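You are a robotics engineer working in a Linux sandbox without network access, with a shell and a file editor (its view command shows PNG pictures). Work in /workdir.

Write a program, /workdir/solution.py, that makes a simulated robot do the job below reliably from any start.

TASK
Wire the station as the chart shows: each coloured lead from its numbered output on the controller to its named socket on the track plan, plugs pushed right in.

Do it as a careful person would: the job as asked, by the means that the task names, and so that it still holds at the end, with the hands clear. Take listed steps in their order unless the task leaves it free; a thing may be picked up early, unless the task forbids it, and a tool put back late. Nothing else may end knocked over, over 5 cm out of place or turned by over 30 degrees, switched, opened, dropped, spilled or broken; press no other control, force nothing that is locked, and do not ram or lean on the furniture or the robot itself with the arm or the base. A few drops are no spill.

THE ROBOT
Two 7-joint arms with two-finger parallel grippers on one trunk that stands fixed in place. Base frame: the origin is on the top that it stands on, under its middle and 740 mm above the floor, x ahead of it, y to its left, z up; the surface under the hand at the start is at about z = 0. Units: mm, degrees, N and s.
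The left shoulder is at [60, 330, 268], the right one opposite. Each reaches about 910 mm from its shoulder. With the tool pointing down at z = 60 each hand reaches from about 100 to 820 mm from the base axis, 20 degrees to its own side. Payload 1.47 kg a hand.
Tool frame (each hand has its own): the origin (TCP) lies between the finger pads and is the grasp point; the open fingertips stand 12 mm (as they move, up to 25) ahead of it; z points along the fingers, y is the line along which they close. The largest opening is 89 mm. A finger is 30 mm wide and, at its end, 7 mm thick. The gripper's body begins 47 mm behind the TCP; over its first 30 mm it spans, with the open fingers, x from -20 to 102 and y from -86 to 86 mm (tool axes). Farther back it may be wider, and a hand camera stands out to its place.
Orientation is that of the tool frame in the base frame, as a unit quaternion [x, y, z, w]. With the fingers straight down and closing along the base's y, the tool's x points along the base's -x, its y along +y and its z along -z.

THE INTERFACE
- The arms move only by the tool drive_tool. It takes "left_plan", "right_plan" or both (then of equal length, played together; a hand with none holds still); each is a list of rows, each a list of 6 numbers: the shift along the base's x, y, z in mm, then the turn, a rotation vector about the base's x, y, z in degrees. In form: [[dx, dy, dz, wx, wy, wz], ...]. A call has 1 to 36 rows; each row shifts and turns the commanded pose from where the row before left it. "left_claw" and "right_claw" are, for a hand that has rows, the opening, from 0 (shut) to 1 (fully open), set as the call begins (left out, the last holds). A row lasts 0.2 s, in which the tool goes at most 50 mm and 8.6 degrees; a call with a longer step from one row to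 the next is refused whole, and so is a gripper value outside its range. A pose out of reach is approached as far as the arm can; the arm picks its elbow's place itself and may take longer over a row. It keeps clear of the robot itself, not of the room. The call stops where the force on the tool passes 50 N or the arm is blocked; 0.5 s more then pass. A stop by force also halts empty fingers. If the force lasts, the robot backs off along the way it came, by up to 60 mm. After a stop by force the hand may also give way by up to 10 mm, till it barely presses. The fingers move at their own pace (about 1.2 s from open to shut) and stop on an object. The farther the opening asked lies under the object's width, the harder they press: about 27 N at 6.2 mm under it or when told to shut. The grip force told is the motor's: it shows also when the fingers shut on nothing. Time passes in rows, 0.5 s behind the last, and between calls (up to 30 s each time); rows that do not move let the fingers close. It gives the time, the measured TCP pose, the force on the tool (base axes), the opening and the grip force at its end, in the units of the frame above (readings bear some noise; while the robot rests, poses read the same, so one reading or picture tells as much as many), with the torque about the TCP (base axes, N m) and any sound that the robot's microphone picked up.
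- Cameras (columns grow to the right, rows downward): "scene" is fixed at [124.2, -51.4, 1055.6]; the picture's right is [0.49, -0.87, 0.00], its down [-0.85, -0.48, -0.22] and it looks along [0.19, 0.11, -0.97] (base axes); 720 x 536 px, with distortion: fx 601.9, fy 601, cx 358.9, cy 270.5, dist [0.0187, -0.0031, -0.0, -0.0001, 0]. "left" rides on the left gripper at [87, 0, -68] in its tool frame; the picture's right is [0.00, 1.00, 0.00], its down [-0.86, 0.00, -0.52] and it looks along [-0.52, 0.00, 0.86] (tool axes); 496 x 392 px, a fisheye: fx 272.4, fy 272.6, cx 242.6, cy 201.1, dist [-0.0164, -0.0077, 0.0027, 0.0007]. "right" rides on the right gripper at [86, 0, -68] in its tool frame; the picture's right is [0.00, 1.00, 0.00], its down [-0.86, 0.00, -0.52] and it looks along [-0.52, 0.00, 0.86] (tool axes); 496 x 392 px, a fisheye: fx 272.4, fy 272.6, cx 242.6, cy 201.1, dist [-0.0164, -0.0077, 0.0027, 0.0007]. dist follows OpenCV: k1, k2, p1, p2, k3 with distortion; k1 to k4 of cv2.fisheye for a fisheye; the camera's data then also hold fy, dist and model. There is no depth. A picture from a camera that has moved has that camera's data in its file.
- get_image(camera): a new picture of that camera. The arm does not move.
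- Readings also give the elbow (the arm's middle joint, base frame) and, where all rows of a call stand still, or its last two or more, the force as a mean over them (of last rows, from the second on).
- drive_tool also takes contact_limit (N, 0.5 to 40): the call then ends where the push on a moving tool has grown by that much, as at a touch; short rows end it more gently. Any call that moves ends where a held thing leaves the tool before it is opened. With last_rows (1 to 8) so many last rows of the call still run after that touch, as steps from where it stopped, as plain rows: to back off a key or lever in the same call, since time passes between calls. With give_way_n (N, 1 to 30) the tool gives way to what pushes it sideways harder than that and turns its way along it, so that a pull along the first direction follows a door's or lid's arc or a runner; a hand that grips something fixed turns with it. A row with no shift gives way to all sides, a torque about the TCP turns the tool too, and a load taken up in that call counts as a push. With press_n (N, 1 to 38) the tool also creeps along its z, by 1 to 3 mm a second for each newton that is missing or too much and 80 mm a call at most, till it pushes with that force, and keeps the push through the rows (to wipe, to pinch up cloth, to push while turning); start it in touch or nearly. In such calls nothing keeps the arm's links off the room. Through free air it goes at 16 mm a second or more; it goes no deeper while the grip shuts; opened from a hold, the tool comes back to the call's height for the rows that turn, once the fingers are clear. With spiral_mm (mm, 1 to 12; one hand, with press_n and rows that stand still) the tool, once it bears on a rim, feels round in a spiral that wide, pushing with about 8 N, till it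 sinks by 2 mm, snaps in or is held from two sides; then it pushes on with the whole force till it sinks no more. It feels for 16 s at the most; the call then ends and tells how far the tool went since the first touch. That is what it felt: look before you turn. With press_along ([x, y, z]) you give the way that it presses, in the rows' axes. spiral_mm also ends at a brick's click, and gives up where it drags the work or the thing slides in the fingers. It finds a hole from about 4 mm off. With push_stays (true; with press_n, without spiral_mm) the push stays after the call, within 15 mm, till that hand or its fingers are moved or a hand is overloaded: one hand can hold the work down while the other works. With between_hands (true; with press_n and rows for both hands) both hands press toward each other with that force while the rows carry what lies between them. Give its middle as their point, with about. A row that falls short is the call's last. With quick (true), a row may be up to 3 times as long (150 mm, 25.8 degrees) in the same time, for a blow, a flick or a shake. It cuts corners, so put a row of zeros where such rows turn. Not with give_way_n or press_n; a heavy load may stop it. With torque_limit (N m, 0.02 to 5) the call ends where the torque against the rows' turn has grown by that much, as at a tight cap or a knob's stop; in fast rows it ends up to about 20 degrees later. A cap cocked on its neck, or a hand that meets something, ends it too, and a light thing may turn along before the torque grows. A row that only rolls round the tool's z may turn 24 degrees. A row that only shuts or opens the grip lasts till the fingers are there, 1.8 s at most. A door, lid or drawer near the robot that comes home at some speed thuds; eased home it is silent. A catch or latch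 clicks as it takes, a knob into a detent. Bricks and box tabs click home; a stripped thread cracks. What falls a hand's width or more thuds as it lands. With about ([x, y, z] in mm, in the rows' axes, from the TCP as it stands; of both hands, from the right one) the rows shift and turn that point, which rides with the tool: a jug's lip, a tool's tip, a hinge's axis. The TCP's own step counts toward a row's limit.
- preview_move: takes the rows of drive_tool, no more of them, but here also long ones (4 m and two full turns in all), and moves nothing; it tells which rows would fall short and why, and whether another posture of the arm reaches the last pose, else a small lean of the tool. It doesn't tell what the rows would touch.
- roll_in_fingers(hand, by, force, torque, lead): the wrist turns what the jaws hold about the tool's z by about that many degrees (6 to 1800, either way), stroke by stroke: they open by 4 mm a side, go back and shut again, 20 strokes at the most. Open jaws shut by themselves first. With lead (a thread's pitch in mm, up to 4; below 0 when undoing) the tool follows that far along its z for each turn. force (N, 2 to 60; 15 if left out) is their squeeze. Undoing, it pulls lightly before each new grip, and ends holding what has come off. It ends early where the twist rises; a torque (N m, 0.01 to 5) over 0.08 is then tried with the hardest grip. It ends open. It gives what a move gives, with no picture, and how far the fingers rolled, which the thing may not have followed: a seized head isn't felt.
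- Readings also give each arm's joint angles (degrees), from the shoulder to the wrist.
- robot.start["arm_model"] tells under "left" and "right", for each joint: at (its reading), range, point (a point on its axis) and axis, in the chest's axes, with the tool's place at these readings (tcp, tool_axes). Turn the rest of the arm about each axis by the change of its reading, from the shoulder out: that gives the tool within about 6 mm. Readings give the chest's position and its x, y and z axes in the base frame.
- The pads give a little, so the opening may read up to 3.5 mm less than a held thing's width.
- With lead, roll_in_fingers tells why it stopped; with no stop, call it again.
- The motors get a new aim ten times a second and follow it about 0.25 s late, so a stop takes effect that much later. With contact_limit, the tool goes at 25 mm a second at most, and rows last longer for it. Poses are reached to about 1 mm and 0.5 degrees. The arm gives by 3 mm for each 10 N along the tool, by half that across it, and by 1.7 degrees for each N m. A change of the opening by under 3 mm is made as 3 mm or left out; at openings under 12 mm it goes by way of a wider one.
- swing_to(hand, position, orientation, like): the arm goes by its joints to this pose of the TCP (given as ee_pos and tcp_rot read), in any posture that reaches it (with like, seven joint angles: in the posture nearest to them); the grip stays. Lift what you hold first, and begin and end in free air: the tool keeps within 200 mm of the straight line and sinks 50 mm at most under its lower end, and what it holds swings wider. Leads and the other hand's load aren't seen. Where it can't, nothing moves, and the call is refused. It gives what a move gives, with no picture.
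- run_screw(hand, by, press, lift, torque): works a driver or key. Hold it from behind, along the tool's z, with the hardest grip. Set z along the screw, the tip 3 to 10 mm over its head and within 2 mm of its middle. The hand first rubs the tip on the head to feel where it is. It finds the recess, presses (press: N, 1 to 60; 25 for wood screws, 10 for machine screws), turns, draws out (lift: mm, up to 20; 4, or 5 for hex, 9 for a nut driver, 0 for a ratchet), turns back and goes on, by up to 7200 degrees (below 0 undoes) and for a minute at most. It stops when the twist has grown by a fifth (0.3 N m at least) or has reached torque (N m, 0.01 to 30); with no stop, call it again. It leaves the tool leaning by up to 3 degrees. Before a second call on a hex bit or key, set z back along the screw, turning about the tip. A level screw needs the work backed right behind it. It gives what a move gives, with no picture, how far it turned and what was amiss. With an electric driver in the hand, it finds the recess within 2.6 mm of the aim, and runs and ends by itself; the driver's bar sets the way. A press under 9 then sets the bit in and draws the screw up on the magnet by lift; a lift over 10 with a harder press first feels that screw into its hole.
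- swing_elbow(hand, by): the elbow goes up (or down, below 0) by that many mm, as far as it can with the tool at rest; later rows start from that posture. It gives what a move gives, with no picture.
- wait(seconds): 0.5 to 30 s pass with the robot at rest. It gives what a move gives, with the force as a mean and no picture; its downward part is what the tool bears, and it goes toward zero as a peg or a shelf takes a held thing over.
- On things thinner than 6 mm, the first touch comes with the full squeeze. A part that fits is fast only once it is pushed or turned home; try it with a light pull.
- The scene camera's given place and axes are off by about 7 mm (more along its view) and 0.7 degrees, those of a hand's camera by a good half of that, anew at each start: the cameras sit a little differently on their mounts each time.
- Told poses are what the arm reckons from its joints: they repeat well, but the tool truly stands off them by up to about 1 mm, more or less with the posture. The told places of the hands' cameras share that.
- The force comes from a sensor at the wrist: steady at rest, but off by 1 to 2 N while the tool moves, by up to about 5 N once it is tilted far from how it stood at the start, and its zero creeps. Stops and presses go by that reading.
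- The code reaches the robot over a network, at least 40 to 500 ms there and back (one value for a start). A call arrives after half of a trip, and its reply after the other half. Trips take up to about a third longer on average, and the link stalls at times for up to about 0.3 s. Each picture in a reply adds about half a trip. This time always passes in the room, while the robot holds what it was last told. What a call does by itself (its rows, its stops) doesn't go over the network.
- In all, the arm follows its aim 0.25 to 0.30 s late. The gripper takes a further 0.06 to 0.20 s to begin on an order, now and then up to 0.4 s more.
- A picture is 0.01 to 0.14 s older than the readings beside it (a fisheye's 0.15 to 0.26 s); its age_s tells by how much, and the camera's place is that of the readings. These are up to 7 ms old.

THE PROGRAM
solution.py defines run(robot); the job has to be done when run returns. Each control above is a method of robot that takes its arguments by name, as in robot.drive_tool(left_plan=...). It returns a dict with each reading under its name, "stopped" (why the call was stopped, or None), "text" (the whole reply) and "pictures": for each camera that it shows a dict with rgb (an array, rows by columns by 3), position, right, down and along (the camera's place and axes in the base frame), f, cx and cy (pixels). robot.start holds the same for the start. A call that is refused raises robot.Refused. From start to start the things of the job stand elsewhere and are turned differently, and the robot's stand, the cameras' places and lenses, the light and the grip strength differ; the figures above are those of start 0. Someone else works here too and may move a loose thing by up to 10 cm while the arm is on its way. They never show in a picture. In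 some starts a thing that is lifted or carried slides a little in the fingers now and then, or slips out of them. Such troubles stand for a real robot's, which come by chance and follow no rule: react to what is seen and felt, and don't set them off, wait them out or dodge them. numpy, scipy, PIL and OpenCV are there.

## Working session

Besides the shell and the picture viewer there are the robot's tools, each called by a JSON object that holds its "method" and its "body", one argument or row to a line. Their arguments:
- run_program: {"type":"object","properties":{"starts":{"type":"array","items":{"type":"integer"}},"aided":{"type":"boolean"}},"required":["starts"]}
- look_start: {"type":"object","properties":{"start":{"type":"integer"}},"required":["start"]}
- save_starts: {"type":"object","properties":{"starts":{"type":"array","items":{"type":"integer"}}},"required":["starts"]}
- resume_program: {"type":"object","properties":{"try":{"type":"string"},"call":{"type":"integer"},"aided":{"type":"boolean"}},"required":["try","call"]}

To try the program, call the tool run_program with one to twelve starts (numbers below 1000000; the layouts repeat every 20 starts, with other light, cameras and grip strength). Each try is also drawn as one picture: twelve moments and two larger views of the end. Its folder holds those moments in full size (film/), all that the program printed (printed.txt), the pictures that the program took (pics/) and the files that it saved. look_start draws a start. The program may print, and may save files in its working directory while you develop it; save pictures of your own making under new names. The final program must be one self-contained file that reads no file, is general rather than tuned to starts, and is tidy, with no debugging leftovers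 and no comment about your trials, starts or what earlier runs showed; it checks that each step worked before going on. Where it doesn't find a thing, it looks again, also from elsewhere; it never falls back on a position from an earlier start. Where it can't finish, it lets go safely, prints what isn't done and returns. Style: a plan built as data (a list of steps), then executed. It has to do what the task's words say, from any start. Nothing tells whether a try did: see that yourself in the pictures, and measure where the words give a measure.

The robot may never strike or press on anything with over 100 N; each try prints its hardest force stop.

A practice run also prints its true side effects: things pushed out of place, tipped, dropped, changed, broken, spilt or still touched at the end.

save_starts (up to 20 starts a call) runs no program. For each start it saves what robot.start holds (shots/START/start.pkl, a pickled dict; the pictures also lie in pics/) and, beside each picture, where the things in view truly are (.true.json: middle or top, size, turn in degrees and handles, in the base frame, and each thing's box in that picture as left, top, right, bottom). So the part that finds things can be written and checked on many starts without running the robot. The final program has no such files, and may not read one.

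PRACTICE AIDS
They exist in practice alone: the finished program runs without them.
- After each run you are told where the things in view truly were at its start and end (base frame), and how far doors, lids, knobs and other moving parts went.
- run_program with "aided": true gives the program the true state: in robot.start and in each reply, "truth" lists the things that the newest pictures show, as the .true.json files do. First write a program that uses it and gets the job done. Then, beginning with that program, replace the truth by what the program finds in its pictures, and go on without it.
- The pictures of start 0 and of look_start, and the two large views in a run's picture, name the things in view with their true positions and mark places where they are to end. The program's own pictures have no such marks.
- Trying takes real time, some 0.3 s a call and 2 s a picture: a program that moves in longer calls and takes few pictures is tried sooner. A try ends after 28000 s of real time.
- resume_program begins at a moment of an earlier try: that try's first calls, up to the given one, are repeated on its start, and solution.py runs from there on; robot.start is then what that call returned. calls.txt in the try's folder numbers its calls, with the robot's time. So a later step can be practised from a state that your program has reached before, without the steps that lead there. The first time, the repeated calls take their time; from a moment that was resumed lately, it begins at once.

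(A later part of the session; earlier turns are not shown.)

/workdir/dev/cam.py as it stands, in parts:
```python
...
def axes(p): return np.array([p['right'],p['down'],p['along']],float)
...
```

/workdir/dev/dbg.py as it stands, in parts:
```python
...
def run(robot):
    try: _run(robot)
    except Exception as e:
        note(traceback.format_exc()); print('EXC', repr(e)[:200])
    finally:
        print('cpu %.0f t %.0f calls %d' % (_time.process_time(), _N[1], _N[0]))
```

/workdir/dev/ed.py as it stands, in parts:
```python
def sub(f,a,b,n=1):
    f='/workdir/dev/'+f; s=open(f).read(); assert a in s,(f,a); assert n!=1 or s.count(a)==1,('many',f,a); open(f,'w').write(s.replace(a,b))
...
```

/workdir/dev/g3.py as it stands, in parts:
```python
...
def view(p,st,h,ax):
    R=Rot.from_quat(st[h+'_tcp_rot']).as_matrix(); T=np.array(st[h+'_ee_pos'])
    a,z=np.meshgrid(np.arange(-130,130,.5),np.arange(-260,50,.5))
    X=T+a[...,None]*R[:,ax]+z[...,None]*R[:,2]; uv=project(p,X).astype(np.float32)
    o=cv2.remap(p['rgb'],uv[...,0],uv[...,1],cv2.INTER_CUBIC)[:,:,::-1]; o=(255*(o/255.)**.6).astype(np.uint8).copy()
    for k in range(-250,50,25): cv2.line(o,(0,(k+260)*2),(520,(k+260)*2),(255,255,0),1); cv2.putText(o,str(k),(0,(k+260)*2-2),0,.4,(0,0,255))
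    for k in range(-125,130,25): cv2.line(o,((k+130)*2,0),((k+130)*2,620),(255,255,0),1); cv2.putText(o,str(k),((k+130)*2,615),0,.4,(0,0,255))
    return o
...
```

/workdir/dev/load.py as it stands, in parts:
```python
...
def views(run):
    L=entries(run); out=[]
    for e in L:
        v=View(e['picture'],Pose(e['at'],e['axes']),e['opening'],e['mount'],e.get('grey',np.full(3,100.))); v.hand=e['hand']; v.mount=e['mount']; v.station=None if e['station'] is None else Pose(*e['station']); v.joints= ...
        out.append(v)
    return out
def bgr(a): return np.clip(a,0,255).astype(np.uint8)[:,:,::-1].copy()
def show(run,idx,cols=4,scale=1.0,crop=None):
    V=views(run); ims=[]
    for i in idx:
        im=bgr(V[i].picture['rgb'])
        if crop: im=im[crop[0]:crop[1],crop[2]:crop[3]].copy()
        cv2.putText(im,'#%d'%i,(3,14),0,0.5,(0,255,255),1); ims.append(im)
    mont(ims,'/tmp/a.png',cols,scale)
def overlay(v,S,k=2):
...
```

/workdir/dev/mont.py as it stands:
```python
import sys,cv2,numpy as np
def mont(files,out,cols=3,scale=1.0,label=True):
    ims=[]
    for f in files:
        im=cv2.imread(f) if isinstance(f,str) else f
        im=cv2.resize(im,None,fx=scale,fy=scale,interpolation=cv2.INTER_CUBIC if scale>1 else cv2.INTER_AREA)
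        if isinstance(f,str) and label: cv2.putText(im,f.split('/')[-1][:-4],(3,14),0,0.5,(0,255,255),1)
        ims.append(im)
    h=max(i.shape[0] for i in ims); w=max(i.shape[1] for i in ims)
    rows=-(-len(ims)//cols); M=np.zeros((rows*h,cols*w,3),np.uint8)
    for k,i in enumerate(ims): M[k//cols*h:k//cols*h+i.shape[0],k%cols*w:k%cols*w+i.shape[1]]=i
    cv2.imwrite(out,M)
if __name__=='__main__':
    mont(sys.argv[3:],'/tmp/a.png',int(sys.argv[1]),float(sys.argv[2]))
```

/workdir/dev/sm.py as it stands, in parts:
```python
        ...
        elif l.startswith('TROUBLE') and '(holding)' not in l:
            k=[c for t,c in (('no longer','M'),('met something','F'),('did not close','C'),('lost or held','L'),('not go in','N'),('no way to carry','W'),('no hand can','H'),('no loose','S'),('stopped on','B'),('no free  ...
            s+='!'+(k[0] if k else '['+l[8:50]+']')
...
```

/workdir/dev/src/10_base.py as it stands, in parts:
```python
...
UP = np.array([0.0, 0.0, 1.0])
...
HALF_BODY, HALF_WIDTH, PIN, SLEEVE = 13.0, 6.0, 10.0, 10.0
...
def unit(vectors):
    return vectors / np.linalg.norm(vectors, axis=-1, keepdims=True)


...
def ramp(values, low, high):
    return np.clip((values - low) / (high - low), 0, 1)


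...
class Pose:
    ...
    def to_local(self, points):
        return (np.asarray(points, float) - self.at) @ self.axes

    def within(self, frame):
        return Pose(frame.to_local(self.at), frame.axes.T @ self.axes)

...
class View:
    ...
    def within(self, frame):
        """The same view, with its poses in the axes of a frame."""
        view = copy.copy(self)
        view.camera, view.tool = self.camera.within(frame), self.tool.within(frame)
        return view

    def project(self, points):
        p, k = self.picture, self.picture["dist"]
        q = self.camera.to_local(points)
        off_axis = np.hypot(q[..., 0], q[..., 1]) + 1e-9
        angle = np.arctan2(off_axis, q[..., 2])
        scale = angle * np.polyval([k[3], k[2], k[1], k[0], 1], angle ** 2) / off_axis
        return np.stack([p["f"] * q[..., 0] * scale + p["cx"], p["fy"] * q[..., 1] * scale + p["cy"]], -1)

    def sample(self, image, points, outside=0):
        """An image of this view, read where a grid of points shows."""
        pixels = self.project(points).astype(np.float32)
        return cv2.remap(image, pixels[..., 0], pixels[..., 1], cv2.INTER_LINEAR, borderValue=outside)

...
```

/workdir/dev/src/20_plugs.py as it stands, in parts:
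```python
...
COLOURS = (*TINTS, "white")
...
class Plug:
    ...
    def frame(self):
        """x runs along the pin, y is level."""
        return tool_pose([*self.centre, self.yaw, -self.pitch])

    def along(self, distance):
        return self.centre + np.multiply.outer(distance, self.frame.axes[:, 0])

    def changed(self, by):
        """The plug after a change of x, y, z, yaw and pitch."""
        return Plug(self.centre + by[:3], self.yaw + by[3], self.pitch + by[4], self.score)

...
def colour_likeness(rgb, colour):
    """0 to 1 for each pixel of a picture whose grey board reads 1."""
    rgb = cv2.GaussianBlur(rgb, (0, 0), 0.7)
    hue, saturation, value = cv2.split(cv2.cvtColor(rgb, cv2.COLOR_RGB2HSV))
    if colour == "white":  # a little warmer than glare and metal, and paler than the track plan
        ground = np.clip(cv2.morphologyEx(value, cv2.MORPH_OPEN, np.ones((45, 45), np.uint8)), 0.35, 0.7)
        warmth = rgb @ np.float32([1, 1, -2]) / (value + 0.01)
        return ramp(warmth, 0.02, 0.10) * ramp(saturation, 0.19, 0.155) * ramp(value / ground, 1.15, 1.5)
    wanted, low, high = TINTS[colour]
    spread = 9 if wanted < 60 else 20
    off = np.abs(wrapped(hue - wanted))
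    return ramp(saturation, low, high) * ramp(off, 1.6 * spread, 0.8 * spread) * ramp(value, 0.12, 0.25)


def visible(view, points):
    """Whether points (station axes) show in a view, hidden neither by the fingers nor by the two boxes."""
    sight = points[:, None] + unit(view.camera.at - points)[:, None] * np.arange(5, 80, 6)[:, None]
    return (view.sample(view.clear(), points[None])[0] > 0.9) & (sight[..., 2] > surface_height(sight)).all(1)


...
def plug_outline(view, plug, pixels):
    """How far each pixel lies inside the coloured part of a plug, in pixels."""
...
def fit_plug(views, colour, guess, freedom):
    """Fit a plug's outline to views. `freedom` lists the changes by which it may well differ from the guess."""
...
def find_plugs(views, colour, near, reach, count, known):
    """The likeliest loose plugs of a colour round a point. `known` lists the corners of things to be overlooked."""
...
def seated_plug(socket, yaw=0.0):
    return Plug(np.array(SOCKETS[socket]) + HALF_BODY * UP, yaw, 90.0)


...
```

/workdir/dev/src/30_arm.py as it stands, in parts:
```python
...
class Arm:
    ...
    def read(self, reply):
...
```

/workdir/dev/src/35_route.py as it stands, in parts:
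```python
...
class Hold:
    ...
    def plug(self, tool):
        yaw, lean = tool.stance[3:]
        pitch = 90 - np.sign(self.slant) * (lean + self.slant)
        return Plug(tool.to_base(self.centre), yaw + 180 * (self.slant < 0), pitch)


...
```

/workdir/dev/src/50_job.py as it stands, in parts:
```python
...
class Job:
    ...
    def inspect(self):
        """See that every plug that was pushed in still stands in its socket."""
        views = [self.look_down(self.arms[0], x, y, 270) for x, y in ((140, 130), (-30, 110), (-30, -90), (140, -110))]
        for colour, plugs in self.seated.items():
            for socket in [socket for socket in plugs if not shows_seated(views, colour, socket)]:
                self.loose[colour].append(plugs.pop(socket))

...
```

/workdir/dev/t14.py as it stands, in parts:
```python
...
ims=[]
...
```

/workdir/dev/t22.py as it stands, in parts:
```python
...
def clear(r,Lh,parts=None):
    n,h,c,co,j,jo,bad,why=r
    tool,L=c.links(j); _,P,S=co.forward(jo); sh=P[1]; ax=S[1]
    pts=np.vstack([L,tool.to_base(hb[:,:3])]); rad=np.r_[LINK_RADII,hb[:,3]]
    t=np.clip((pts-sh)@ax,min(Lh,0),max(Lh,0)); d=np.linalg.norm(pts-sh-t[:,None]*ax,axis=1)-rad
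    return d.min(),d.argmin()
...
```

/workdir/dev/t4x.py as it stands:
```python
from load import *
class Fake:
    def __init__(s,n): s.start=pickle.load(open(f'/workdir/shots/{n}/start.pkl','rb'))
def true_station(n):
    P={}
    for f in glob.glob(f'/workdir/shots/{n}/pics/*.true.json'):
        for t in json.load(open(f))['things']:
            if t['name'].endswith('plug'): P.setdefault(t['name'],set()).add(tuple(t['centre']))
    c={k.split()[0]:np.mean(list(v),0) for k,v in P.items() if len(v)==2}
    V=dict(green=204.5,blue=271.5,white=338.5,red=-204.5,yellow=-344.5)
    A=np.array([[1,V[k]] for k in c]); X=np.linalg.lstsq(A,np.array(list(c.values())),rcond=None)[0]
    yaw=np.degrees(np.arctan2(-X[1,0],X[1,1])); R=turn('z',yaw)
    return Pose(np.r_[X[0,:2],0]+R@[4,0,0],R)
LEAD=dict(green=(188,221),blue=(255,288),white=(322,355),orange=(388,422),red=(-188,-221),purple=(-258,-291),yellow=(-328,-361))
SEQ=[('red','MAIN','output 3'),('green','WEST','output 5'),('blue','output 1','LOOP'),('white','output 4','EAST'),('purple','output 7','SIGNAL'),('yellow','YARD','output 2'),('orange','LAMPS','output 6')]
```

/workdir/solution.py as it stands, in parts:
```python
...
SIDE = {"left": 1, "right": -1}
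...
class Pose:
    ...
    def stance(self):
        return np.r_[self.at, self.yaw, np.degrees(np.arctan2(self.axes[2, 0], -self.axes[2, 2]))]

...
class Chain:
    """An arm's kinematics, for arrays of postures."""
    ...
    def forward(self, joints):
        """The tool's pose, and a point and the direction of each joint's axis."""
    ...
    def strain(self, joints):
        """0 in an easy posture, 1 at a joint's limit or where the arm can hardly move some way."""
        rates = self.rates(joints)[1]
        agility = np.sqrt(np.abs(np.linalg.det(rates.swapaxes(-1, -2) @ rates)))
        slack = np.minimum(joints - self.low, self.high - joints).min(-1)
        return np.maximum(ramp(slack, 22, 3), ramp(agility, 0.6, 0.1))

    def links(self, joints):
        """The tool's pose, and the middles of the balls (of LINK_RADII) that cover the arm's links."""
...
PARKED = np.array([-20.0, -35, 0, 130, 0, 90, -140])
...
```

```bash
cd /workdir/dev && cat > t23.py <<'E'
from load import *
V=views(sys.argv[1]); ims=[]; lk=[]
c=np.array(eval(sys.argv[3]),float)
for i in eval(sys.argv[2]):
    v=V[i].within(V[i].station); p=v.project(c).astype(int)
    sl=(slice(max(p[1]-60,0),max(p[1]-60,0)+120),slice(max(p[0]-60,0),max(p[0]-60,0)+120))
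    ims.append(cv2.resize(bgr(v.picture['rgb'][sl]*1.3),(300,300),interpolation=cv2.INTER_NEAREST)); lk.append(cv2.resize(bgr(np.repeat(colour_likeness(v.rgb,'white')[sl][...,None],3,2)*255),(300,300),interpolation=cv2.INTER_NEAREST))
    print(i,v.grey,v.rgb[p[1]-1:p[1]+2,p[0]-1:p[0]+2].mean((0,1)), v.camera.at.round())
mont(ims+lk,'/tmp/a.png',len(ims),1)
E
python3 t23.py 016_start20 "[78,79,80,81,84,85]" "[-6,272.7,20]"
```

```text
78 [117.63 109.   102.87] [1.86 1.87 1.78] [  6. 291. 231.]
79 [117.63 109.   102.87] [0.27 0.25 0.21] [  5. 423. 231.]
80 [117.63 109.   102.87] [2.16 2.19 2.1 ] [-55. 253. 231.]
81 [117.63 109.   102.87] [2.06 2.08 2.  ] [ 69. 291. 232.]
84 [117.63 109.   102.87] [1.87 1.86 1.76] [ 53. 137. 231.]
85 [117.63 109.   102.87] [1.98 2.   1.91] [ 53. 265. 231.]
```

View /tmp/a.png

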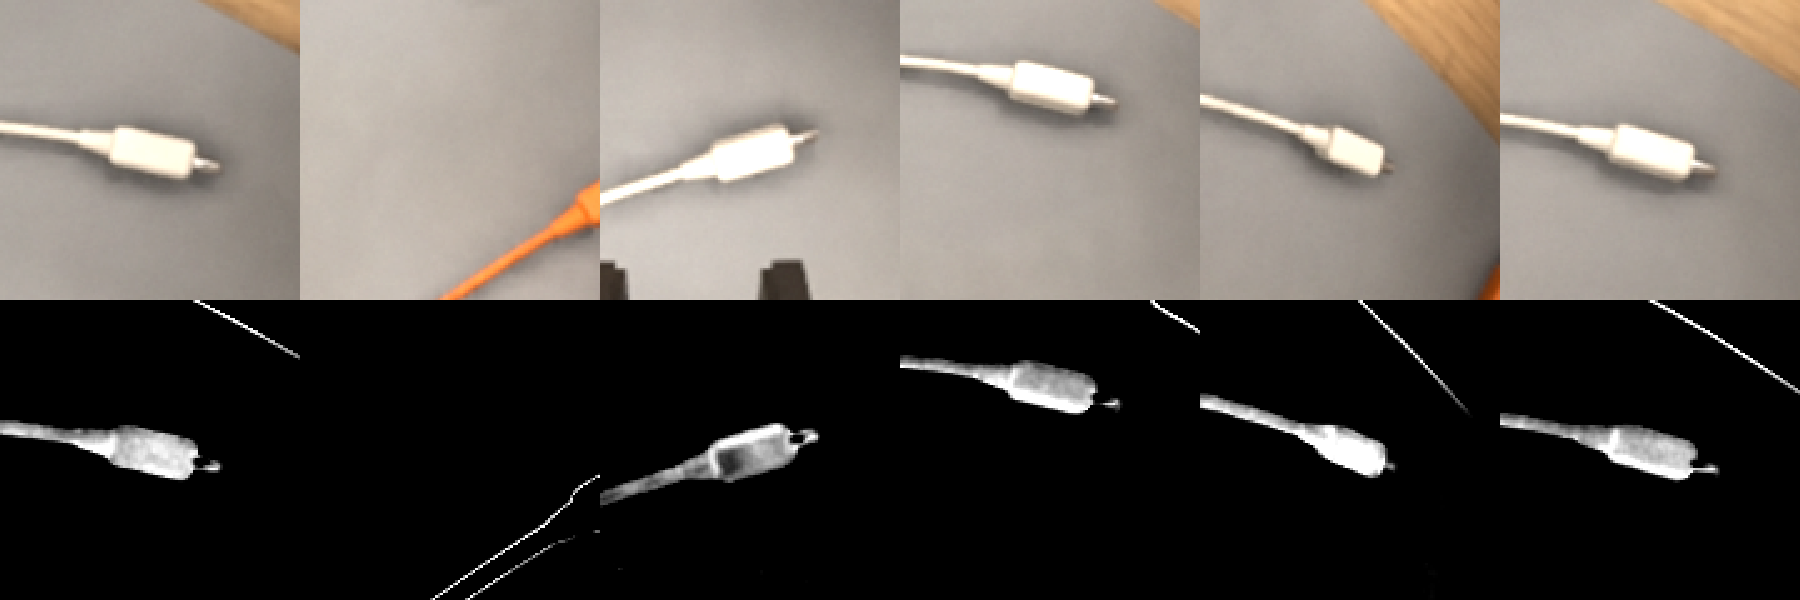

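```bash
cd /workdir/dev && python3 - <<'E'
from ed import *
import inspect; print(inspect.getsource(sub), inspect.getsource(between))
E
cat > t24.py <<'E'
from load import *
import load
G=sys.modules['load'].__dict__
old=colour_likeness
def new(rgb,colour):
    rgb = cv2.GaussianBlur(rgb, (0, 0), 0.7)
    hue, saturation, value = cv2.split(cv2.cvtColor(rgb, cv2.COLOR_RGB2HSV))
    ground = np.clip(cv2.morphologyEx(value, cv2.MORPH_OPEN, np.ones((45, 45), np.uint8)), 0.35, 0.7)
    warmth = rgb @ np.float32([1, 1, -2]) / (value + 0.01) + 0.1*ramp(value,1.55,1.9)
    return ramp(warmth, 0.02, 0.10) * ramp(saturation, 0.19, 0.155) * ramp(value / ground, 1.15, 1.5)
G['note']=lambda *a:None
from multiprocessing import Pool
def one(run):
    V=views(run); L=open(f'/workdir/runs/{run}/trace.txt').read().split('\n'); out=[]; idx=[]; on=False; k=0
    for l in L:
        if l.startswith('=='): on='white' in l; k=0
        m=re.search(r'look #(\d+)',l)
        if m: idx.append(int(m[1]))
        if on and 'plug? white' in l and k<1:
            k+=1
            vs=[V[i].within(V[i].station) for i in idx[-2:]]; near=np.mean([v.camera.at for v in vs],0); r=[]
            for f in (old,new):
                G['colour_likeness']=f
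                r.append('/'.join('%.2f'%p.score for p in find_plugs(vs,'white',near,160,3,[])))
            out.append(' > '.join(r))
    return run[9:]+': '+' | '.join(out)
with Pool(4) as p: print('\n'.join(p.map(one,['016_start%d'%s for s in (20,21,24,26,28,33,34,38,39)])))
E
nproc; python3 t24.py
```

```text
def sub(f,a,b,n=1):
    f='/workdir/dev/'+f; s=open(f).read(); assert a in s,(f,a); assert n!=1 or s.count(a)==1,('many',f,a); open(f,'w').write(s.replace(a,b))
 def between(f,a,b,new):
    f='/workdir/dev/'+f; s=open(f).read(); i=s.index(a); j=s.index(b,i) if b else len(s); open(f,'w').write(s[:i]+new+s[j:])

2
20: 0.91/0.85 > 0.91/0.91 | 0.73/0.65/0.54 > 0.86/0.65/0.54 | 0.83/0.60/0.56 > 0.87/0.57/0.58 | 0.84 > 0.85
21: 0.89/0.90/0.62 > 0.89/0.90/0.62 | 0.86/0.54 > 0.86/0.57/0.54
24: 0.91/0.87/0.67 > 0.88/0.91/0.65 | 0.83 > 0.89
26: 0.91/0.86 > 0.91/0.86/0.60 | 0.83 > 0.82/0.57
28: 0.90/0.91 > 0.90/0.90 | 0.86 > 0.87
33: 0.91/0.88/0.75 > 0.91/0.88/0.75 | 0.88/0.78/0.79 > 0.88/0.78/0.79
34: 0.88/0.86/0.68 > 0.88/0.86/0.68 | 0.90/0.64/0.53 > 0.88/0.64/0.62
38: 0.92/0.90/0.63 > 0.91/0.89/0.63 | 0.85/0.63 > 0.84/0.63
39: 0.92/0.91/0.63 > 0.92/0.91/0.63 | 0.89 > 0.88
```

```bash
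cd /workdir/dev && python3 - <<'E'
from ed import *
sub('src/20_plugs.py','''  # a little warmer than glare and metal, and paler than the track plan''','''  # paler than the track plan; brighter, or else a little warmer, than glare and metal''')
sub('src/20_plugs.py','''/ (value + 0.01)
''','''/ (value + 0.01) + 0.1 * ramp(value, 1.55, 1.9)
''')
E
cat t11.py; ls ../shots/0 ../shots/0/pics; head -c 900 ../shots/0/pics/*scene*.true.json; tail -3 ../runs/016_start24/printed.txt; ls ../runs/016_start24/pics | head -4
```

```text
from load import *
ims=[]
for run in sys.argv[1:]:
    V=views(run); lines=open(f'/workdir/runs/{run}/trace.txt').read().split('\n')
    C={}
    for hand in SIDE:
        vs=[v.remounted(np.zeros(6)) for v in V if v.hand==hand and v.opening>88][:4]; C[hand]=calibrate(vs,find_station(vs[0]))
    for i,l in enumerate(lines):
        if l.startswith('== '): colour,sock=l[3:].split(' ',1)
        if l.endswith('SNAP'):
            a=[int(m.split('#')[1]) for m in lines[i:i+8] if 'look #' in m][0]
            m,S=C[V[a].hand]; v=V[a].remounted(m); g=Plug(S.to_base(seated_plug(sock).centre),v.tool.yaw,90)
            lev=turn('z',v.tool.yaw)
            f=fit_plug([v],colour,g,np.array([[0,0,5,0,0],[*lev[:2,1]*2,0,0,0]],float))
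            e=f.centre-g.centre
            print(run[9:],a,colour,sock,'y %.1f h %.1f %.2f'%(e@lev[:,1],e[2],f.score))
            c=v.project(g.centre).astype(int); sl=np.s_[c[1]-45:c[1]+45,c[0]-30:c[0]+30]
            ims.append(np.vstack([bgr(v.rgb[sl]*110),bgr(np.repeat(colour_likeness(v.rgb,colour)[sl][...,None]*255,3,2))]))
mont(ims,'/tmp/a.png',14,2.0)
../shots/0:
pics
start.pkl

../shots/0/pics:
000_left.json
000_left.png
000_left.true.json
000_right.json
000_right.png
000_right.true.json
000_scene.json
000_scene.png
000_scene.true.json
{"time_s": 0.0, "things": [{"name": "red lead", "centre": [347.0, -247.0, 14.0], "corners": [[259.0, -260.0, 18.0], [415.0, -267.0, 14.0], [417.0, -232.0, 14.0], [260.0, -227.0, 18.0]], "top_z": 18.0, "box": [488, 306, 550, 397]}, {"name": "red plug", "centre": [237.0, -226.0, 18.0], "size": [12.0, 12.0, 46.0], "yaw": 88.0, "tilt": 90, "foot_top_z": [12.0, 24.0], "box": [474, 385, 490, 409]}, {"name": "red plug", "centre": [236.0, -259.0, 18.0], "size": [12.0, 12.0, 46.0], "yaw": 88.0, "tilt": 90, "foot_top_z": [12.0, 24.0], "box": [491, 395, 506, 420]}, {"name": "blue lead", "centre": [366.0, 230.0, 14.0], "corners": [[279.0, 249.0, 18.0], [278.0, 216.0, 18.0], [437.0, 212.0, 14.0], [436.0, 244.0, 14.0]], "top_z": 18.0, "box": [254, 170, 313, 250]}, {"name": "blue plug", "centre": [257.0, 250.0, 18.0], "size": [12.0, 12.0, 46.0], "yaw": 88.0, "tilt": 90, "foot_top_z": [12.0, 24.0], "boxThe station is wired.
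cpu 42 t 1044 calls 613
000_left.json
000_left.png
000_right.json
000_right.png
```

```bash
cd /workdir/dev && cat > t25.py <<'E'
from load import *
from multiprocessing import Pool
CH={"red": ("output 3", "MAIN"),"green": ("output 5", "WEST"),"blue": ("output 1", "LOOP"),"purple": ("output 7", "SIGNAL"),"white": ("output 4", "EAST"), "yellow": ("output 2", "YARD"),  "orange": ("output 6", "LAMPS")}
def one(run):
    V=views(run); L=open(f'/workdir/runs/{run}/trace.txt').read().split('\n'); yaws={}
    for l in L:
        if l.startswith('== '): key=tuple(l[3:].split(' ',1))
        if l.startswith('  carry'): yaws[key]=float(l.split()[2])
    vs=[v.within(v.station) for v in V[-4:]]; out=''; ims=[]
    for colour,ss in CH.items():
        for s in ss:
            g=seated_plug(s,yaws.get((colour,s),0)-V[-1].station.yaw)
            one=[fit_plug([v],colour,g,np.array([[0,0,5,0,0],[0,0,0,10,0],[.3,0,0,0,0],[0,.3,0,0,0]],float)) for v in vs]
            good=[v for v,f in zip(vs,one) if f.score>0.6]
            f=fit_plug(good,colour,g,np.diag([1.,1,5,10,0])[:4]) if good else g
            out+=' %s%.1f(%d)'%(colour[0],(f.centre-g.centre)[2],len(good))
    return run[9:]+':'+out
if __name__=='__main__':
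  with Pool(2) as p: print('\n'.join(p.map(one,['016_start%d'%s for s in (20,21,24,26,28,33,34,38,39)])))
  V=views('016_start24'); show('016_start24',range(len(V)-4,len(V)),2,1.5)
E
time python3 t25.py
```

```text
20: r3.0(3) r0.7(3) g0.7(2) g1.6(2) b0.8(4) b-3.6(1) p0.1(3) p-2.6(2) w0.9(2) w1.8(2) y1.6(4) y-0.4(2) o1.9(3) o-3.3(1)
21: r0.8(3) r-0.4(3) g1.1(2) g0.2(1) b-0.5(3) b-0.4(3) p0.8(3) p-2.3(2) w1.6(3) w0.5(1) y0.2(3) y-0.1(3) o0.3(3) o-4.8(1)
24: r2.0(3) r-0.9(2) g1.7(2) g5.0(2) b0.3(3) b-1.1(1) p0.8(3) p-1.8(2) w2.0(3) w4.3(2) y0.8(3) y-0.7(2) o0.7(3) o-3.1(2)
26: r0.9(3) r2.9(4) g1.9(2) g-0.3(2) b5.5(3) b-0.1(2) p1.2(2) p-2.9(1) w1.4(3) w0.8(2) y0.8(3) y0.7(4) o1.4(3) o-0.4(2)
28: r3.7(3) r-0.3(3) g1.6(2) g0.6(1) b0.7(3) b-1.7(1) p2.0(3) p-1.3(2) w2.0(3) w2.9(3) y1.7(3) y-0.5(3) o1.0(3) o-5.6(1)
33: r5.1(2) r3.9(2) g0.5(3) g1.8(1) b1.7(2) b-1.7(2) p2.5(3) p-1.8(2) w1.6(2) w-0.7(1) y0.3(2) y0.3(3) o0.4(3) o-4.2(1)
34: r0.0(0) r-0.3(2) g1.5(3) g-0.6(2) b0.2(4) b-0.2(2) p0.8(3) p2.2(2) w1.5(3) w0.2(2) y1.3(3) y2.2(3) o3.1(3) o-3.1(2)
38: r0.5(3) r-1.5(4) g0.9(2) g-1.7(2) b0.1(3) b-1.3(2) p1.2(2) p-4.4(1) w1.3(2) w1.1(3) y0.4(3) y0.1(4) o1.0(3) o-0.1(3)
39: r0.8(3) r0.4(3) g-0.0(3) g0.6(2) b0.0(4) b-3.5(1) p0.3(2) p-1.1(2) w0.3(2) w1.7(2) y0.1(4) y0.5(2) o0.6(3) o-5.2(1)
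real	0m26.809s
user	0m46.472s
sys	0m1.481s
```

View /tmp/a.png

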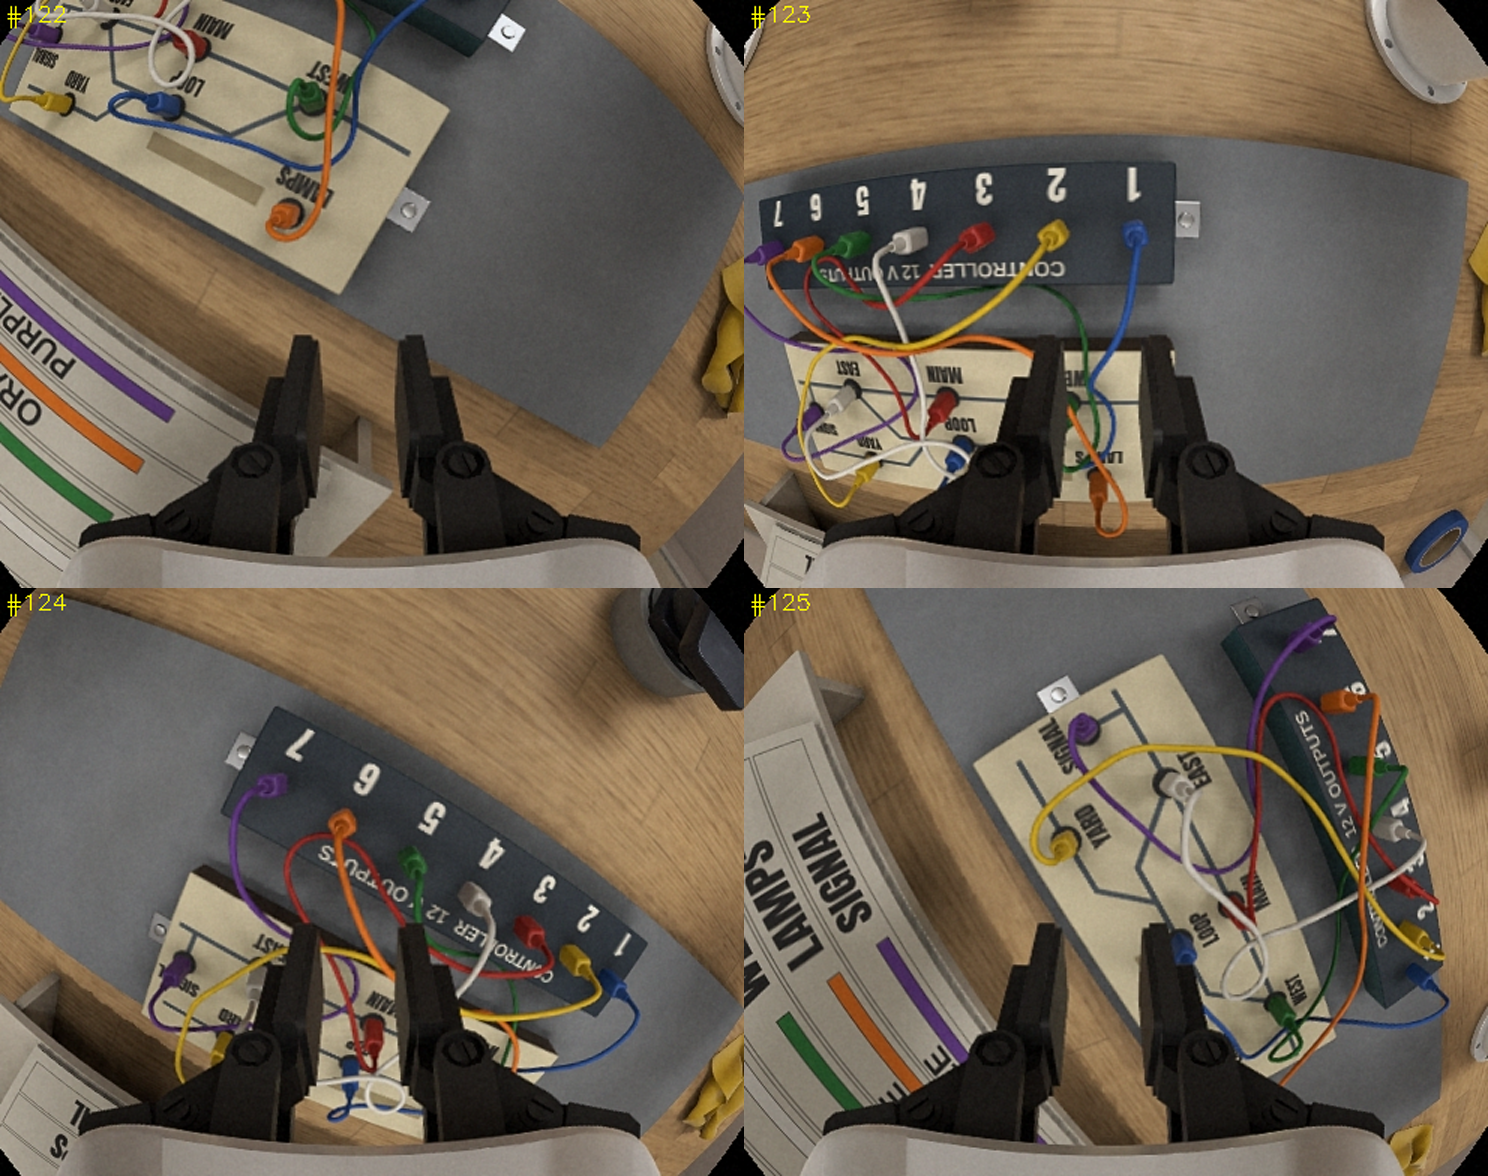

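```bash
cd /workdir/dev && cat > t26.py <<'E'
from load import *
from multiprocessing import Pool
def gap(view,likeness,plug):
    toward=view.camera.at-plug.centre; ahead=unit(toward*[1,1,0]); aside=np.cross(UP,ahead)
    feet=plug.centre-HALF_BODY*UP+np.outer([-2.5,0,2.5],aside)+np.arange(0,10,.1)[:,None,None]*ahead
    inside=(np.abs(plug.frame.to_local(feet))[...,1:].max(-1)<5.6)&(np.linalg.norm(plug.frame.to_local(feet)[...,1:],axis=-1)<7.2)
    feet=feet[inside.sum(0),range(3)]
    zs=np.arange(-6,20,.25)
    pts=feet+zs[:,None,None]*UP
    prof=view.sample(likeness,pts).mean(1); clear=view.sample(view.clear(),pts).min()
    c=np.cumsum(prof-0.5); k=c.argmin()
    q=(prof[k:].mean()-prof[:k+1].mean())
    return zs[k],q*clear,np.degrees(np.arcsin(unit(toward)[2])),np.linalg.norm(toward)
def one(run):
    V=views(run); L=open(f'/workdir/runs/{run}/trace.txt').read().split('\n'); yaws={}; done=[]; out=[]; snap=False
    for l in L:
        if l.startswith('== '): key=tuple(l[3:].split(' ',1)); snap=False
        if l.startswith('  carry'): yaws[key]=float(l.split()[2])
        if 'push 28' in l and 'SNAP' in l: snap=True; done.append(key)
        m=re.search(r'look #(\d+)',l)
        if m and done:
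            v=V[int(m[1])]; S=v.station; v=v.within(S)
            if v.opening<20: continue
            for k in done:
                p=seated_plug(k[1],yaws[k]-S.yaw); t=v.camera.at-p.centre
                if unit(t)[2]>0.8 or np.linalg.norm(t)>330: continue
                g=gap(v,colour_likeness(v.rgb,k[0]),p)
                if g[1]>0.6: out.append((int(run[9:]),int(m[1]),k,*g))
    return out
if __name__=='__main__':
  with Pool(2) as p: R=sum(p.map(one,['016_start%d'%s for s in (20,21,24,26,28,33,34,38,39)]),[])
  pickle.dump(R,open('/tmp/R.pkl','wb'))
  A=np.array([r[3:] for r in R]); print(len(A))
  for lo,hi in ((0,30),(30,40),(40,47),(47,55)):
    for d0,d1 in ((0,170),(170,240),(240,330)):
        m=(A[:,2]>=lo)&(A[:,2]<hi)&(A[:,3]>=d0)&(A[:,3]<d1)
        if m.sum()>3: print(lo,d0,m.sum(),np.percentile(A[m,0],[2,16,50,84,98]))
  for c in COLOURS: print(c,np.percentile([r[3] for r in R if r[2][0]==c],[2,16,50,84,98]))
  for n,k in ((24,'EAST'),(34,'YARD'),(20,'output 6'),(28,'output 6')): print(n,k,[(r[1],r[3]) for r in R if r[0]==n and r[2][1]==k])
E
time python3 t26.py | sed 's/np.float64//g'
```

```text
1041
0 170 104 [0.27 1.   1.75 3.13 9.14]
0 240 137 [ 0.    0.75  1.5   3.   10.96]
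30 0 36 [ 0.35  0.9   2.25  4.1  12.22]
30 170 146 [ 0.25  1.    1.75  3.   10.15]
30 240 155 [-0.5   0.5   1.25  3.25 13.96]
40 0 22 [0.1  0.59 2.12 3.16 8.  ]
40 170 64 [-1.55  0.    1.25  2.48  3.69]
40 240 197 [-1.27  0.    1.25  2.66  9.12]
47 0 24 [-1.06  0.34  1.62  2.99  9.26]
47 170 70 [-1.81 -0.5   0.88  2.5  12.02]
47 240 83 [-0.84  0.5   1.5   3.25 11.86]
red [-1.    0.25  1.25  2.5  10.  ]
orange [-0.95  0.75  2.    3.75 12.76]
yellow [-1.38  0.46  1.5   3.91 13.91]
green [-1.12  0.75  1.75  3.   13.74]
blue [-1.31 -0.25  1.    2.    7.78]
purple [-0.16  0.97  1.75  2.75  8.16]
white [-0.41  1.5   2.75  3.82 10.16]
24 EAST [(87, (0.25)), (95, (5.25)), (121, (10.0)), (123, (3.5))]
34 YARD [(120, (4.75)), (121, (6.75)), (136, (3.25)), (145, (3.75)), (146, (0.0)), (151, (6.5)), (152, (6.5)), (157, (7.5)), (159, (5.25)), (160, (7.0)), (162, (-0.25))]
20 output 6 [(173, (2.75)), (175, (1.5))]
28 output 6 [(120, (2.5)), (122, (3.0))]
real	0m6.942s
user	0m12.066s
sys	0m1.055s
```

```bash
cd /workdir/dev && grep -c "held thing\|left the" ../runs/01[16]*/trace.txt | tr '\n' ' ' | sed 's/..\/runs\///g; s/\/trace.txt//g'; echo; grep -h "contact_limit': 15" ../runs/016*/trace.txt | awk '{for(i=1;i<=NF;i++) if($i=="op") print $(i+1)}' | sort | uniq -c | tr '\n' ' '; echo; grep -h "contact_limit': 15" ../runs/016*/trace.txt | grep -c stopped; grep -h "close look" ../runs/016_start{20,21,24,26,28,33,34,38,39}/trace.txt | sed 's/[][]/ /g' | awk '{d=sqrt($3*$3+$4*$4); if(d>3) print}' | head; python3 - <<'E'
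exec(open('load.py').read())
L=open('/workdir/runs/016_start34/trace.txt').read().split('\n')
i=[k for k,l in enumerate(L) if 'no hand can' in l][0]
print('\n'.join(re.sub(r' F .* op',' op',l)[:150] for l in L[i-22:i+1] if 'text' not in l))
E
```

```text
011_start0:0 011_start17:0 011_start7:0 016_start20:0 016_start21:0 016_start23:0 016_start24:0 016_start26:0 016_start27:0 016_start28:0 016_start33:0 016_start34:0 016_start37:0 016_start38:0 016_start39:0 
     33 11.9     149 12.0      11 12.1       1 12.4 
0
   .237 r look #42
   .238 t505 r n=11  at 175.6 10.5 142.7 err 0.0 0.0 47.8/0.0 op 11.9 J [17, 51, 85, 115, -52, 112, 3] the arm fell short
TROUBLE (holding) the plug does not go in
  carry yaw 48 cost inf
   .239 t515 r n=31 {'contact_limit': 15} at 189.1 -198.0 154.8 err -2.0 43.8 -0.2/23.9 op 11.9 J [-52, 97, 111, 145, -43, 118, -101] the arm fell sho
   .240 t519 r n=28 {'contact_limit': 3.5} at 189.6 -198.3 77.3 err 0.5 -0.3 51.1/0.0 op 11.9 J [-57, 97, 97, 150, -56, 112, -108] stopped in row 19 (
   .241 t521 r n=1  at 189.7 -198.3 77.4 err 0.1 0.0 0.1/0.0 op 22.8 J [-57, 97, 97, 150, -56, 112, -108] 
   .242 t523 r n=5 {'contact_limit': 6} at 208.0 -187.9 110.7 err -0.2 -0.3 -0.3/0.0 op 22.8 J [-53, 94, 102, 145, -51, 114, -108] 
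   .243 t526 r n=5 {'contact_limit': 6} at 207.8 -187.8 154.4 err -0.4 -0.2 -0.6/0.1 op 22.8 J [-51, 92, 110, 142, -43, 115, -106] 
   .245 r look #43
TROUBLE the plug does not go in
== red output 3
   .246 t529 r swing at 198.2 -173.1 171.8 J [-64, 91, 122, 155, -46, 102, -82] off 0.5 
   .248 r look #44
   .249 t532 r swing at 241.6 -243.2 173.5 J [-92, 84, 124, 156, -42, 99, -94] off 1.1 
   .250 t534 r swing at 253.1 -319.9 171.8 J [-118, 78, 126, 157, -38, 96, -105] off 2.4 
   .252 r look #45
  plug? red 2 [   2.4 -160.9   31. ] yaw 24.8 pitch 36.1  0.89 0.86


TROUBLE no hand can take the red plug where it lies
```

```bash
cd /workdir/dev && cat > t27.py <<'E'
from load import *
from multiprocessing import Pool
def height(view,likeness,plug):
    toward=view.camera.at-plug.centre; aside=unit(np.cross(UP,toward))
    c=view.project(plug.centre+4*UP); scale=view.picture['f']/np.linalg.norm(toward)
    mask=np.zeros(likeness.shape,np.uint8)
    cv2.line(mask,*view.project(plug.along([HALF_BODY-2,-HALF_BODY-6])).round().astype(int).tolist(),1,int(2*scale*11))
    r,cc=np.nonzero(mask*view.clear()); px=np.c_[cc,r]; seen=likeness[r,cc]
    best=(0,0)
    if len(px)<0.9*mask.sum() or len(px)<50: return best
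    for z in np.arange(-3,10.1,.5):
        for a in (-1,0,1):
            for yw in (0,):
                d=0.5+0.5*np.tanh(plug_outline(view,plug.changed(np.r_[a*aside+z*UP,yw,0]),px))
                s=np.minimum(d,seen).sum()/(np.maximum(d,seen).sum()+20)
                if s>best[1]: best=(z,s)
    return best
def one(run):
    V=views(run); L=open(f'/workdir/runs/{run}/trace.txt').read().split('\n'); yaws={}; done=[]; out=[]; snap=False
    for l in L:
        if l.startswith('== '): key=tuple(l[3:].split(' ',1)); snap=False
        if l.startswith('  carry'): yaws[key]=float(l.split()[2])
        if 'push 28' in l and 'SNAP' in l: snap=True; done.append(key)
        m=re.search(r'look #(\d+)',l)
        if m and done:
            v=V[int(m[1])]; S=v.station; v=v.within(S)
            if v.opening<20: continue
            for k in done:
                p=seated_plug(k[1],yaws[k]-S.yaw); t=v.camera.at-p.centre
                if unit(t)[2]>0.8 or np.linalg.norm(t)>330 or not visible(v,p.centre[None])[0]: continue
                g=height(v,colour_likeness(v.rgb,k[0]),p)
                if g[1]>0.5: out.append((int(run[9:]),int(m[1]),k,*g,np.degrees(np.arcsin(unit(t)[2])),np.linalg.norm(t)))
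    return out
if __name__=='__main__':
  with Pool(2) as p: R=sum(p.map(one,['016_start%d'%s for s in (20,21,24,26,28,33,34,38,39)]),[])
  pickle.dump(R,open('/tmp/R2.pkl','wb'))
  for q in (0.6,0.7):
    Q=[r for r in R if r[4]>q]; A=np.array([r[3:] for r in Q]); print(q,len(A))
    for lo,hi in ((0,30),(30,40),(40,55)):
      print(lo,*[ '%d %s'%(m.sum(),np.percentile(A[m,0],[2,16,50,84,98])) for d0,d1 in ((0,200),(200,330)) for m in [(A[:,2]>=lo)&(A[:,2]<hi)&(A[:,3]>=d0)&(A[:,3]<d1)]])
  print({c:np.percentile([r[3] for r in Q if r[2][0]==c],[16,50,84]).tolist() for c in COLOURS})
  for n,k in ((24,'EAST'),(34,'YARD'),(20,'output 6'),(28,'output 6')): print(n,k,[(r[1],float(r[3]),round(float(r[4]),2)) for r in R if r[0]==n and r[2][1]==k])
E
time python3 t27.py
```

```text
0.6 931
0 43 [-0.16  0.5   1.    2.    2.58] 154 [-1.    0.    1.    2.    3.97]
30 154 [-0.5   0.5   1.    2.5   6.97] 150 [-2.01 -0.5   0.5   2.    4.05]
40 79 [-2.44 -0.5   0.5   2.5   4.5 ] 351 [-3.  -1.5  0.5  2.   5.5]
0.7 707
0 41 [-0.2  0.5  1.   2.   2.6] 92 [-1.    0.    1.    2.    3.09]
30 139 [-0.5  0.5  1.   2.5  4.6] 114 [-1.87 -0.5   0.5   1.5   3.  ]
40 68 [-2.  -0.5  0.5  2.5  4.5] 253 [-2.5  -1.    0.5   2.    3.98]
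{'red': [-1.0, 0.5, 1.5], 'orange': [0.5, 1.5, 2.76], 'yellow': [0.0, 1.5, 2.5], 'green': [-0.5, 1.0, 2.0], 'blue': [0.0, 1.0, 1.5], 'purple': [0.10000000000000053, 1.0, 2.0], 'white': [1.0, 2.25, 3.5]}
24 EAST [(87, 0.0, 0.7), (95, 5.0, 0.71), (98, 8.0, 0.59), (123, 4.0, 0.67)]
34 YARD [(120, 5.0, 0.64), (136, 4.0, 0.58), (145, 4.0, 0.59), (146, -0.5, 0.66), (150, 7.5, 0.54), (151, 6.0, 0.75), (155, 6.0, 0.58), (158, 7.5, 0.53), (159, 4.5, 0.75), (162, -0.5, 0.67)]
20 output 6 [(173, 2.5, 0.77), (175, 0.5, 0.68)]
28 output 6 [(120, 3.0, 0.83), (122, 2.0, 0.72)]
real	0m27.316s
user	0m51.273s
sys	0m1.258s
```

```bash
cd /workdir/dev && cat > t28.py <<'E'
from load import *
V=views(sys.argv[1]); ims=[]; s=sys.argv[3]
for i in eval(sys.argv[2]):
    v=V[i].within(V[i].station); p=seated_plug(s); t=v.camera.at-p.centre; a=unit(np.cross(UP,t)); u=unit(np.cross(t,a))
    g=p.centre+np.arange(30,-28,-.2)[:,None,None]*u+np.arange(-22,22,.2)[None,:,None]*a
    im=bgr(v.sample(v.picture['rgb'].astype(np.float32),g)*1.3)
    b=(p.centre-13*UP-g[0,0]); cv2.circle(im,(int(b@a/.2),int(-b@u/.2)),2,(255,0,255),-1)
    cv2.putText(im,'#%d el%d az%d'%(i,np.degrees(np.arcsin(unit(t)[2])),np.degrees(np.arctan2(t[1],t[0]))),(3,14),0,0.5,(0,255,255),1); ims.append(im)
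mont(ims,'/tmp/a.png',7,1)
E
python3 t28.py 016_start34 "[120,121,136,146,151,159,162]" YARD; awk '/^== yellow YARD/,/^== yellow output/' ../runs/016_start34/trace.txt | grep -v swing| tail -17 | sed 's/J .*//' | cut -c1-130
```

```text
   .613 t1220 r n=10 {'contact_limit': 8} at 348.4 -125.3 86.4 err 1.0 -0.3 0.4/0.2 F -0.4 -0.3 -0.3 op 11.9 
   .614 t1222 r n=2  at 346.9 -124.3 85.4 err 0.6 0.4 -0.2/0.3 F -0.4 0.0 -0.4 op 11.9 
  hop (0, 0)
   .616 r look #119
   .617 t1225 r n=18 {'contact_limit': 3.5} at 346.3 -124.6 81.2 err -0.0 0.1 24.2/0.3 F -0.1 0.1 -0.4 op 11.9 
    push 3.5 short 10.2 [-1.1  0.1] 
   .618 t1227 r n=16 {'contact_limit': 9} at 346.4 -124.8 77.7 err 0.1 -0.2 20.7/0.0 F 0.3 -0.2 -1.2 op 11.9 
    push 9 short 6.7 [-1.  -0.1] 
   .619 t1229 r n=13 {'contact_limit': 16} at 346.3 -124.4 74.3 err -0.1 0.4 17.3/0.6 F 0.0 0.8 -2.7 op 11.9 
    push 16 short 3.3 [-1.2  0.3] 
   .620 t1232 r n=11 {'contact_limit': 28} at 346.9 -123.6 72.7 err 0.6 0.8 15.7/0.0 F -0.6 -1.2 2.6 op 12.2 
    push 28 short 1.7 [-0.8  1.2] SNAP
   .621 t1233 r n=1  at 346.3 -124.5 71.5 err -0.6 -0.9 -1.2/0.0 F 0.0 0.1 -0.1 op 23.1 
   .622 t1236 r n=5 {'contact_limit': 6} at 327.1 -119.5 105.0 err -0.5 -1.4 -2.3/0.4 F 0.2 0.0 -0.3 op 23.1 
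   .623 t1238 r n=6 {'contact_limit': 6} at 327.6 -119.1 152.9 err 0.0 -1.0 -2.1/0.4 F -0.2 0.2 -0.1 op 23.1 
   .625 r look #120
== yellow output 2
```

View /tmp/a.png

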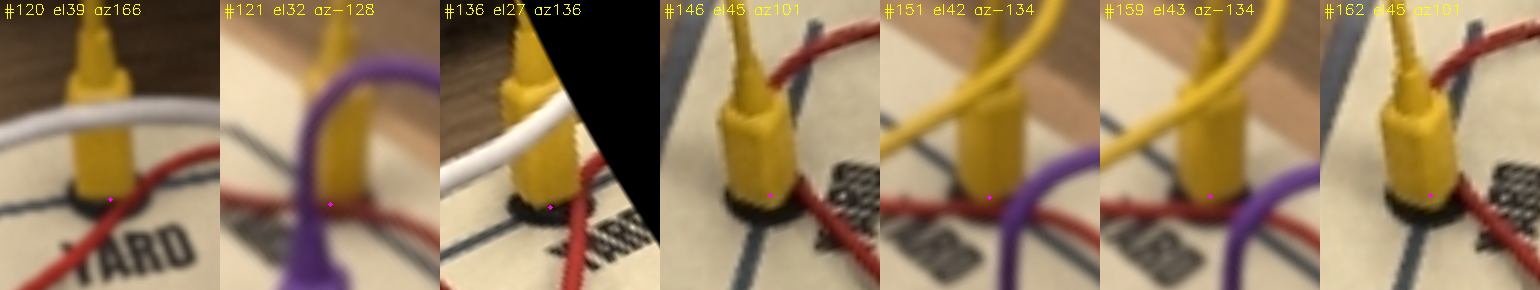

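```bash
cd /workdir/dev
grep -rh -i "preview\|would fall" ../runs/01[2-5]*/trace.txt ../runs/01[2-5]*/printed.txt | cut -c1-330 | sort | uniq | head -6; grep -l preview ../runs/*/solution.py | head -3; python3 - <<'E'
exec(open('load.py').read())
from t4x import true_station
st=pickle.load(open('/workdir/shots/0/start.pkl','rb'))
for h in SIDE:
    c=Chain(st,h); g=c.forward(PARKED)[0]; print(h,g.stance.round(), c.links(PARKED)[1][2].round(), c.low, c.high)
    for j in ([40,-35,-60,130,0,90,-140],[60,-25,-75,130,0,90,-140],[60,-30,-75,125,-25,100,-120],[70,-30,-85,125,-25,100,-120]):
        j=np.array(j,float); t,L=c.links(j); print(j,t.at.round(),t.axes[:,2].round(2),'elbow',L[2].round(),'ax2',c.forward(j)[2][1].round(2),'strain %.2f'%c.strain(j))
E
```

```text
[197.7        265.9         39.7        -18.32120708  56.31274189] dict_keys(['stopped', 'text', 'right hand would fall short', 'pictures']) right hand would fall short: row 18, 19, 20, 21, 22, 23, 24, 25, 26, 27, 28, 29, 30, 31, 32, 33, 34 (row 18: the arm would meet the other arm; short by 9.0 mm and 3.0 degrees; another postu
right hand would fall short: row 1 (row 1: the arm would meet the other arm; short by 20.0 mm and 0.0 degrees; another posture of the arm reaches the last pose)
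../runs/003_start0/solution.py
../runs/012_start0/solution.py
../runs/013_start7/solution.py
left [320. 425. 333.  60.   4.] [-58. 287. 538.] [-175. -116. -175.   -3. -175.  -95. -175.] [175. 118. 175. 181. 175. 178. 175.]
[  40.  -35.  -60.  130.    0.   90. -140.] [336. 397. 257.] [-0.22 -0.54 -0.81] elbow [-23. 459. 523.] ax2 [0.64 0.77 0.  ] strain 0.00
[  60.  -25.  -75.  130.    0.   90. -140.] [334. 365. 201.] [-0.45 -0.46 -0.76] elbow [ 48. 452. 539.] ax2 [0.87 0.5  0.  ] strain 0.00
[  60.  -30.  -75.  125.  -25.  100. -120.] [308. 480. 209.] [-0.54 -0.11 -0.83] elbow [ 36. 472. 529.] ax2 [0.87 0.5  0.  ] strain 0.00
[  70.  -30.  -85.  125.  -25.  100. -120.] [305. 471. 184.] [-0.61 -0.12 -0.78] elbow [ 60. 482. 524.] ax2 [0.94 0.34 0.  ] strain 0.00
right [ 321. -425.  333.  -60.    4.] [ -57. -287.  538.] [-175. -116. -175.   -3. -175.  -95. -175.] [175. 118. 175. 181. 175. 178. 175.]
[  40.  -35.  -60.  130.    0.   90. -140.] [ 337. -397.  257.] [-0.22  0.54 -0.81] elbow [ -23. -459.  523.] ax2 [-0.64  0.77  0.  ] strain 0.00
[  60.  -25.  -75.  130.    0.   90. -140.] [ 335. -365.  201.] [-0.45  0.46 -0.76] elbow [  48. -452.  539.] ax2 [-0.87  0.5   0.  ] strain 0.00
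[  60.  -30.  -75.  125.  -25.  100. -120.] [ 308. -479.  209.] [-0.54  0.11 -0.83] elbow [  37. -472.  529.] ax2 [-0.87  0.5   0.  ] strain 0.00
[  70.  -30.  -85.  125.  -25.  100. -120.] [ 306. -471.  184.] [-0.61  0.12 -0.78] elbow [  61. -482.  524.] ax2 [-0.94  0.34  0.  ] strain 0.00
```

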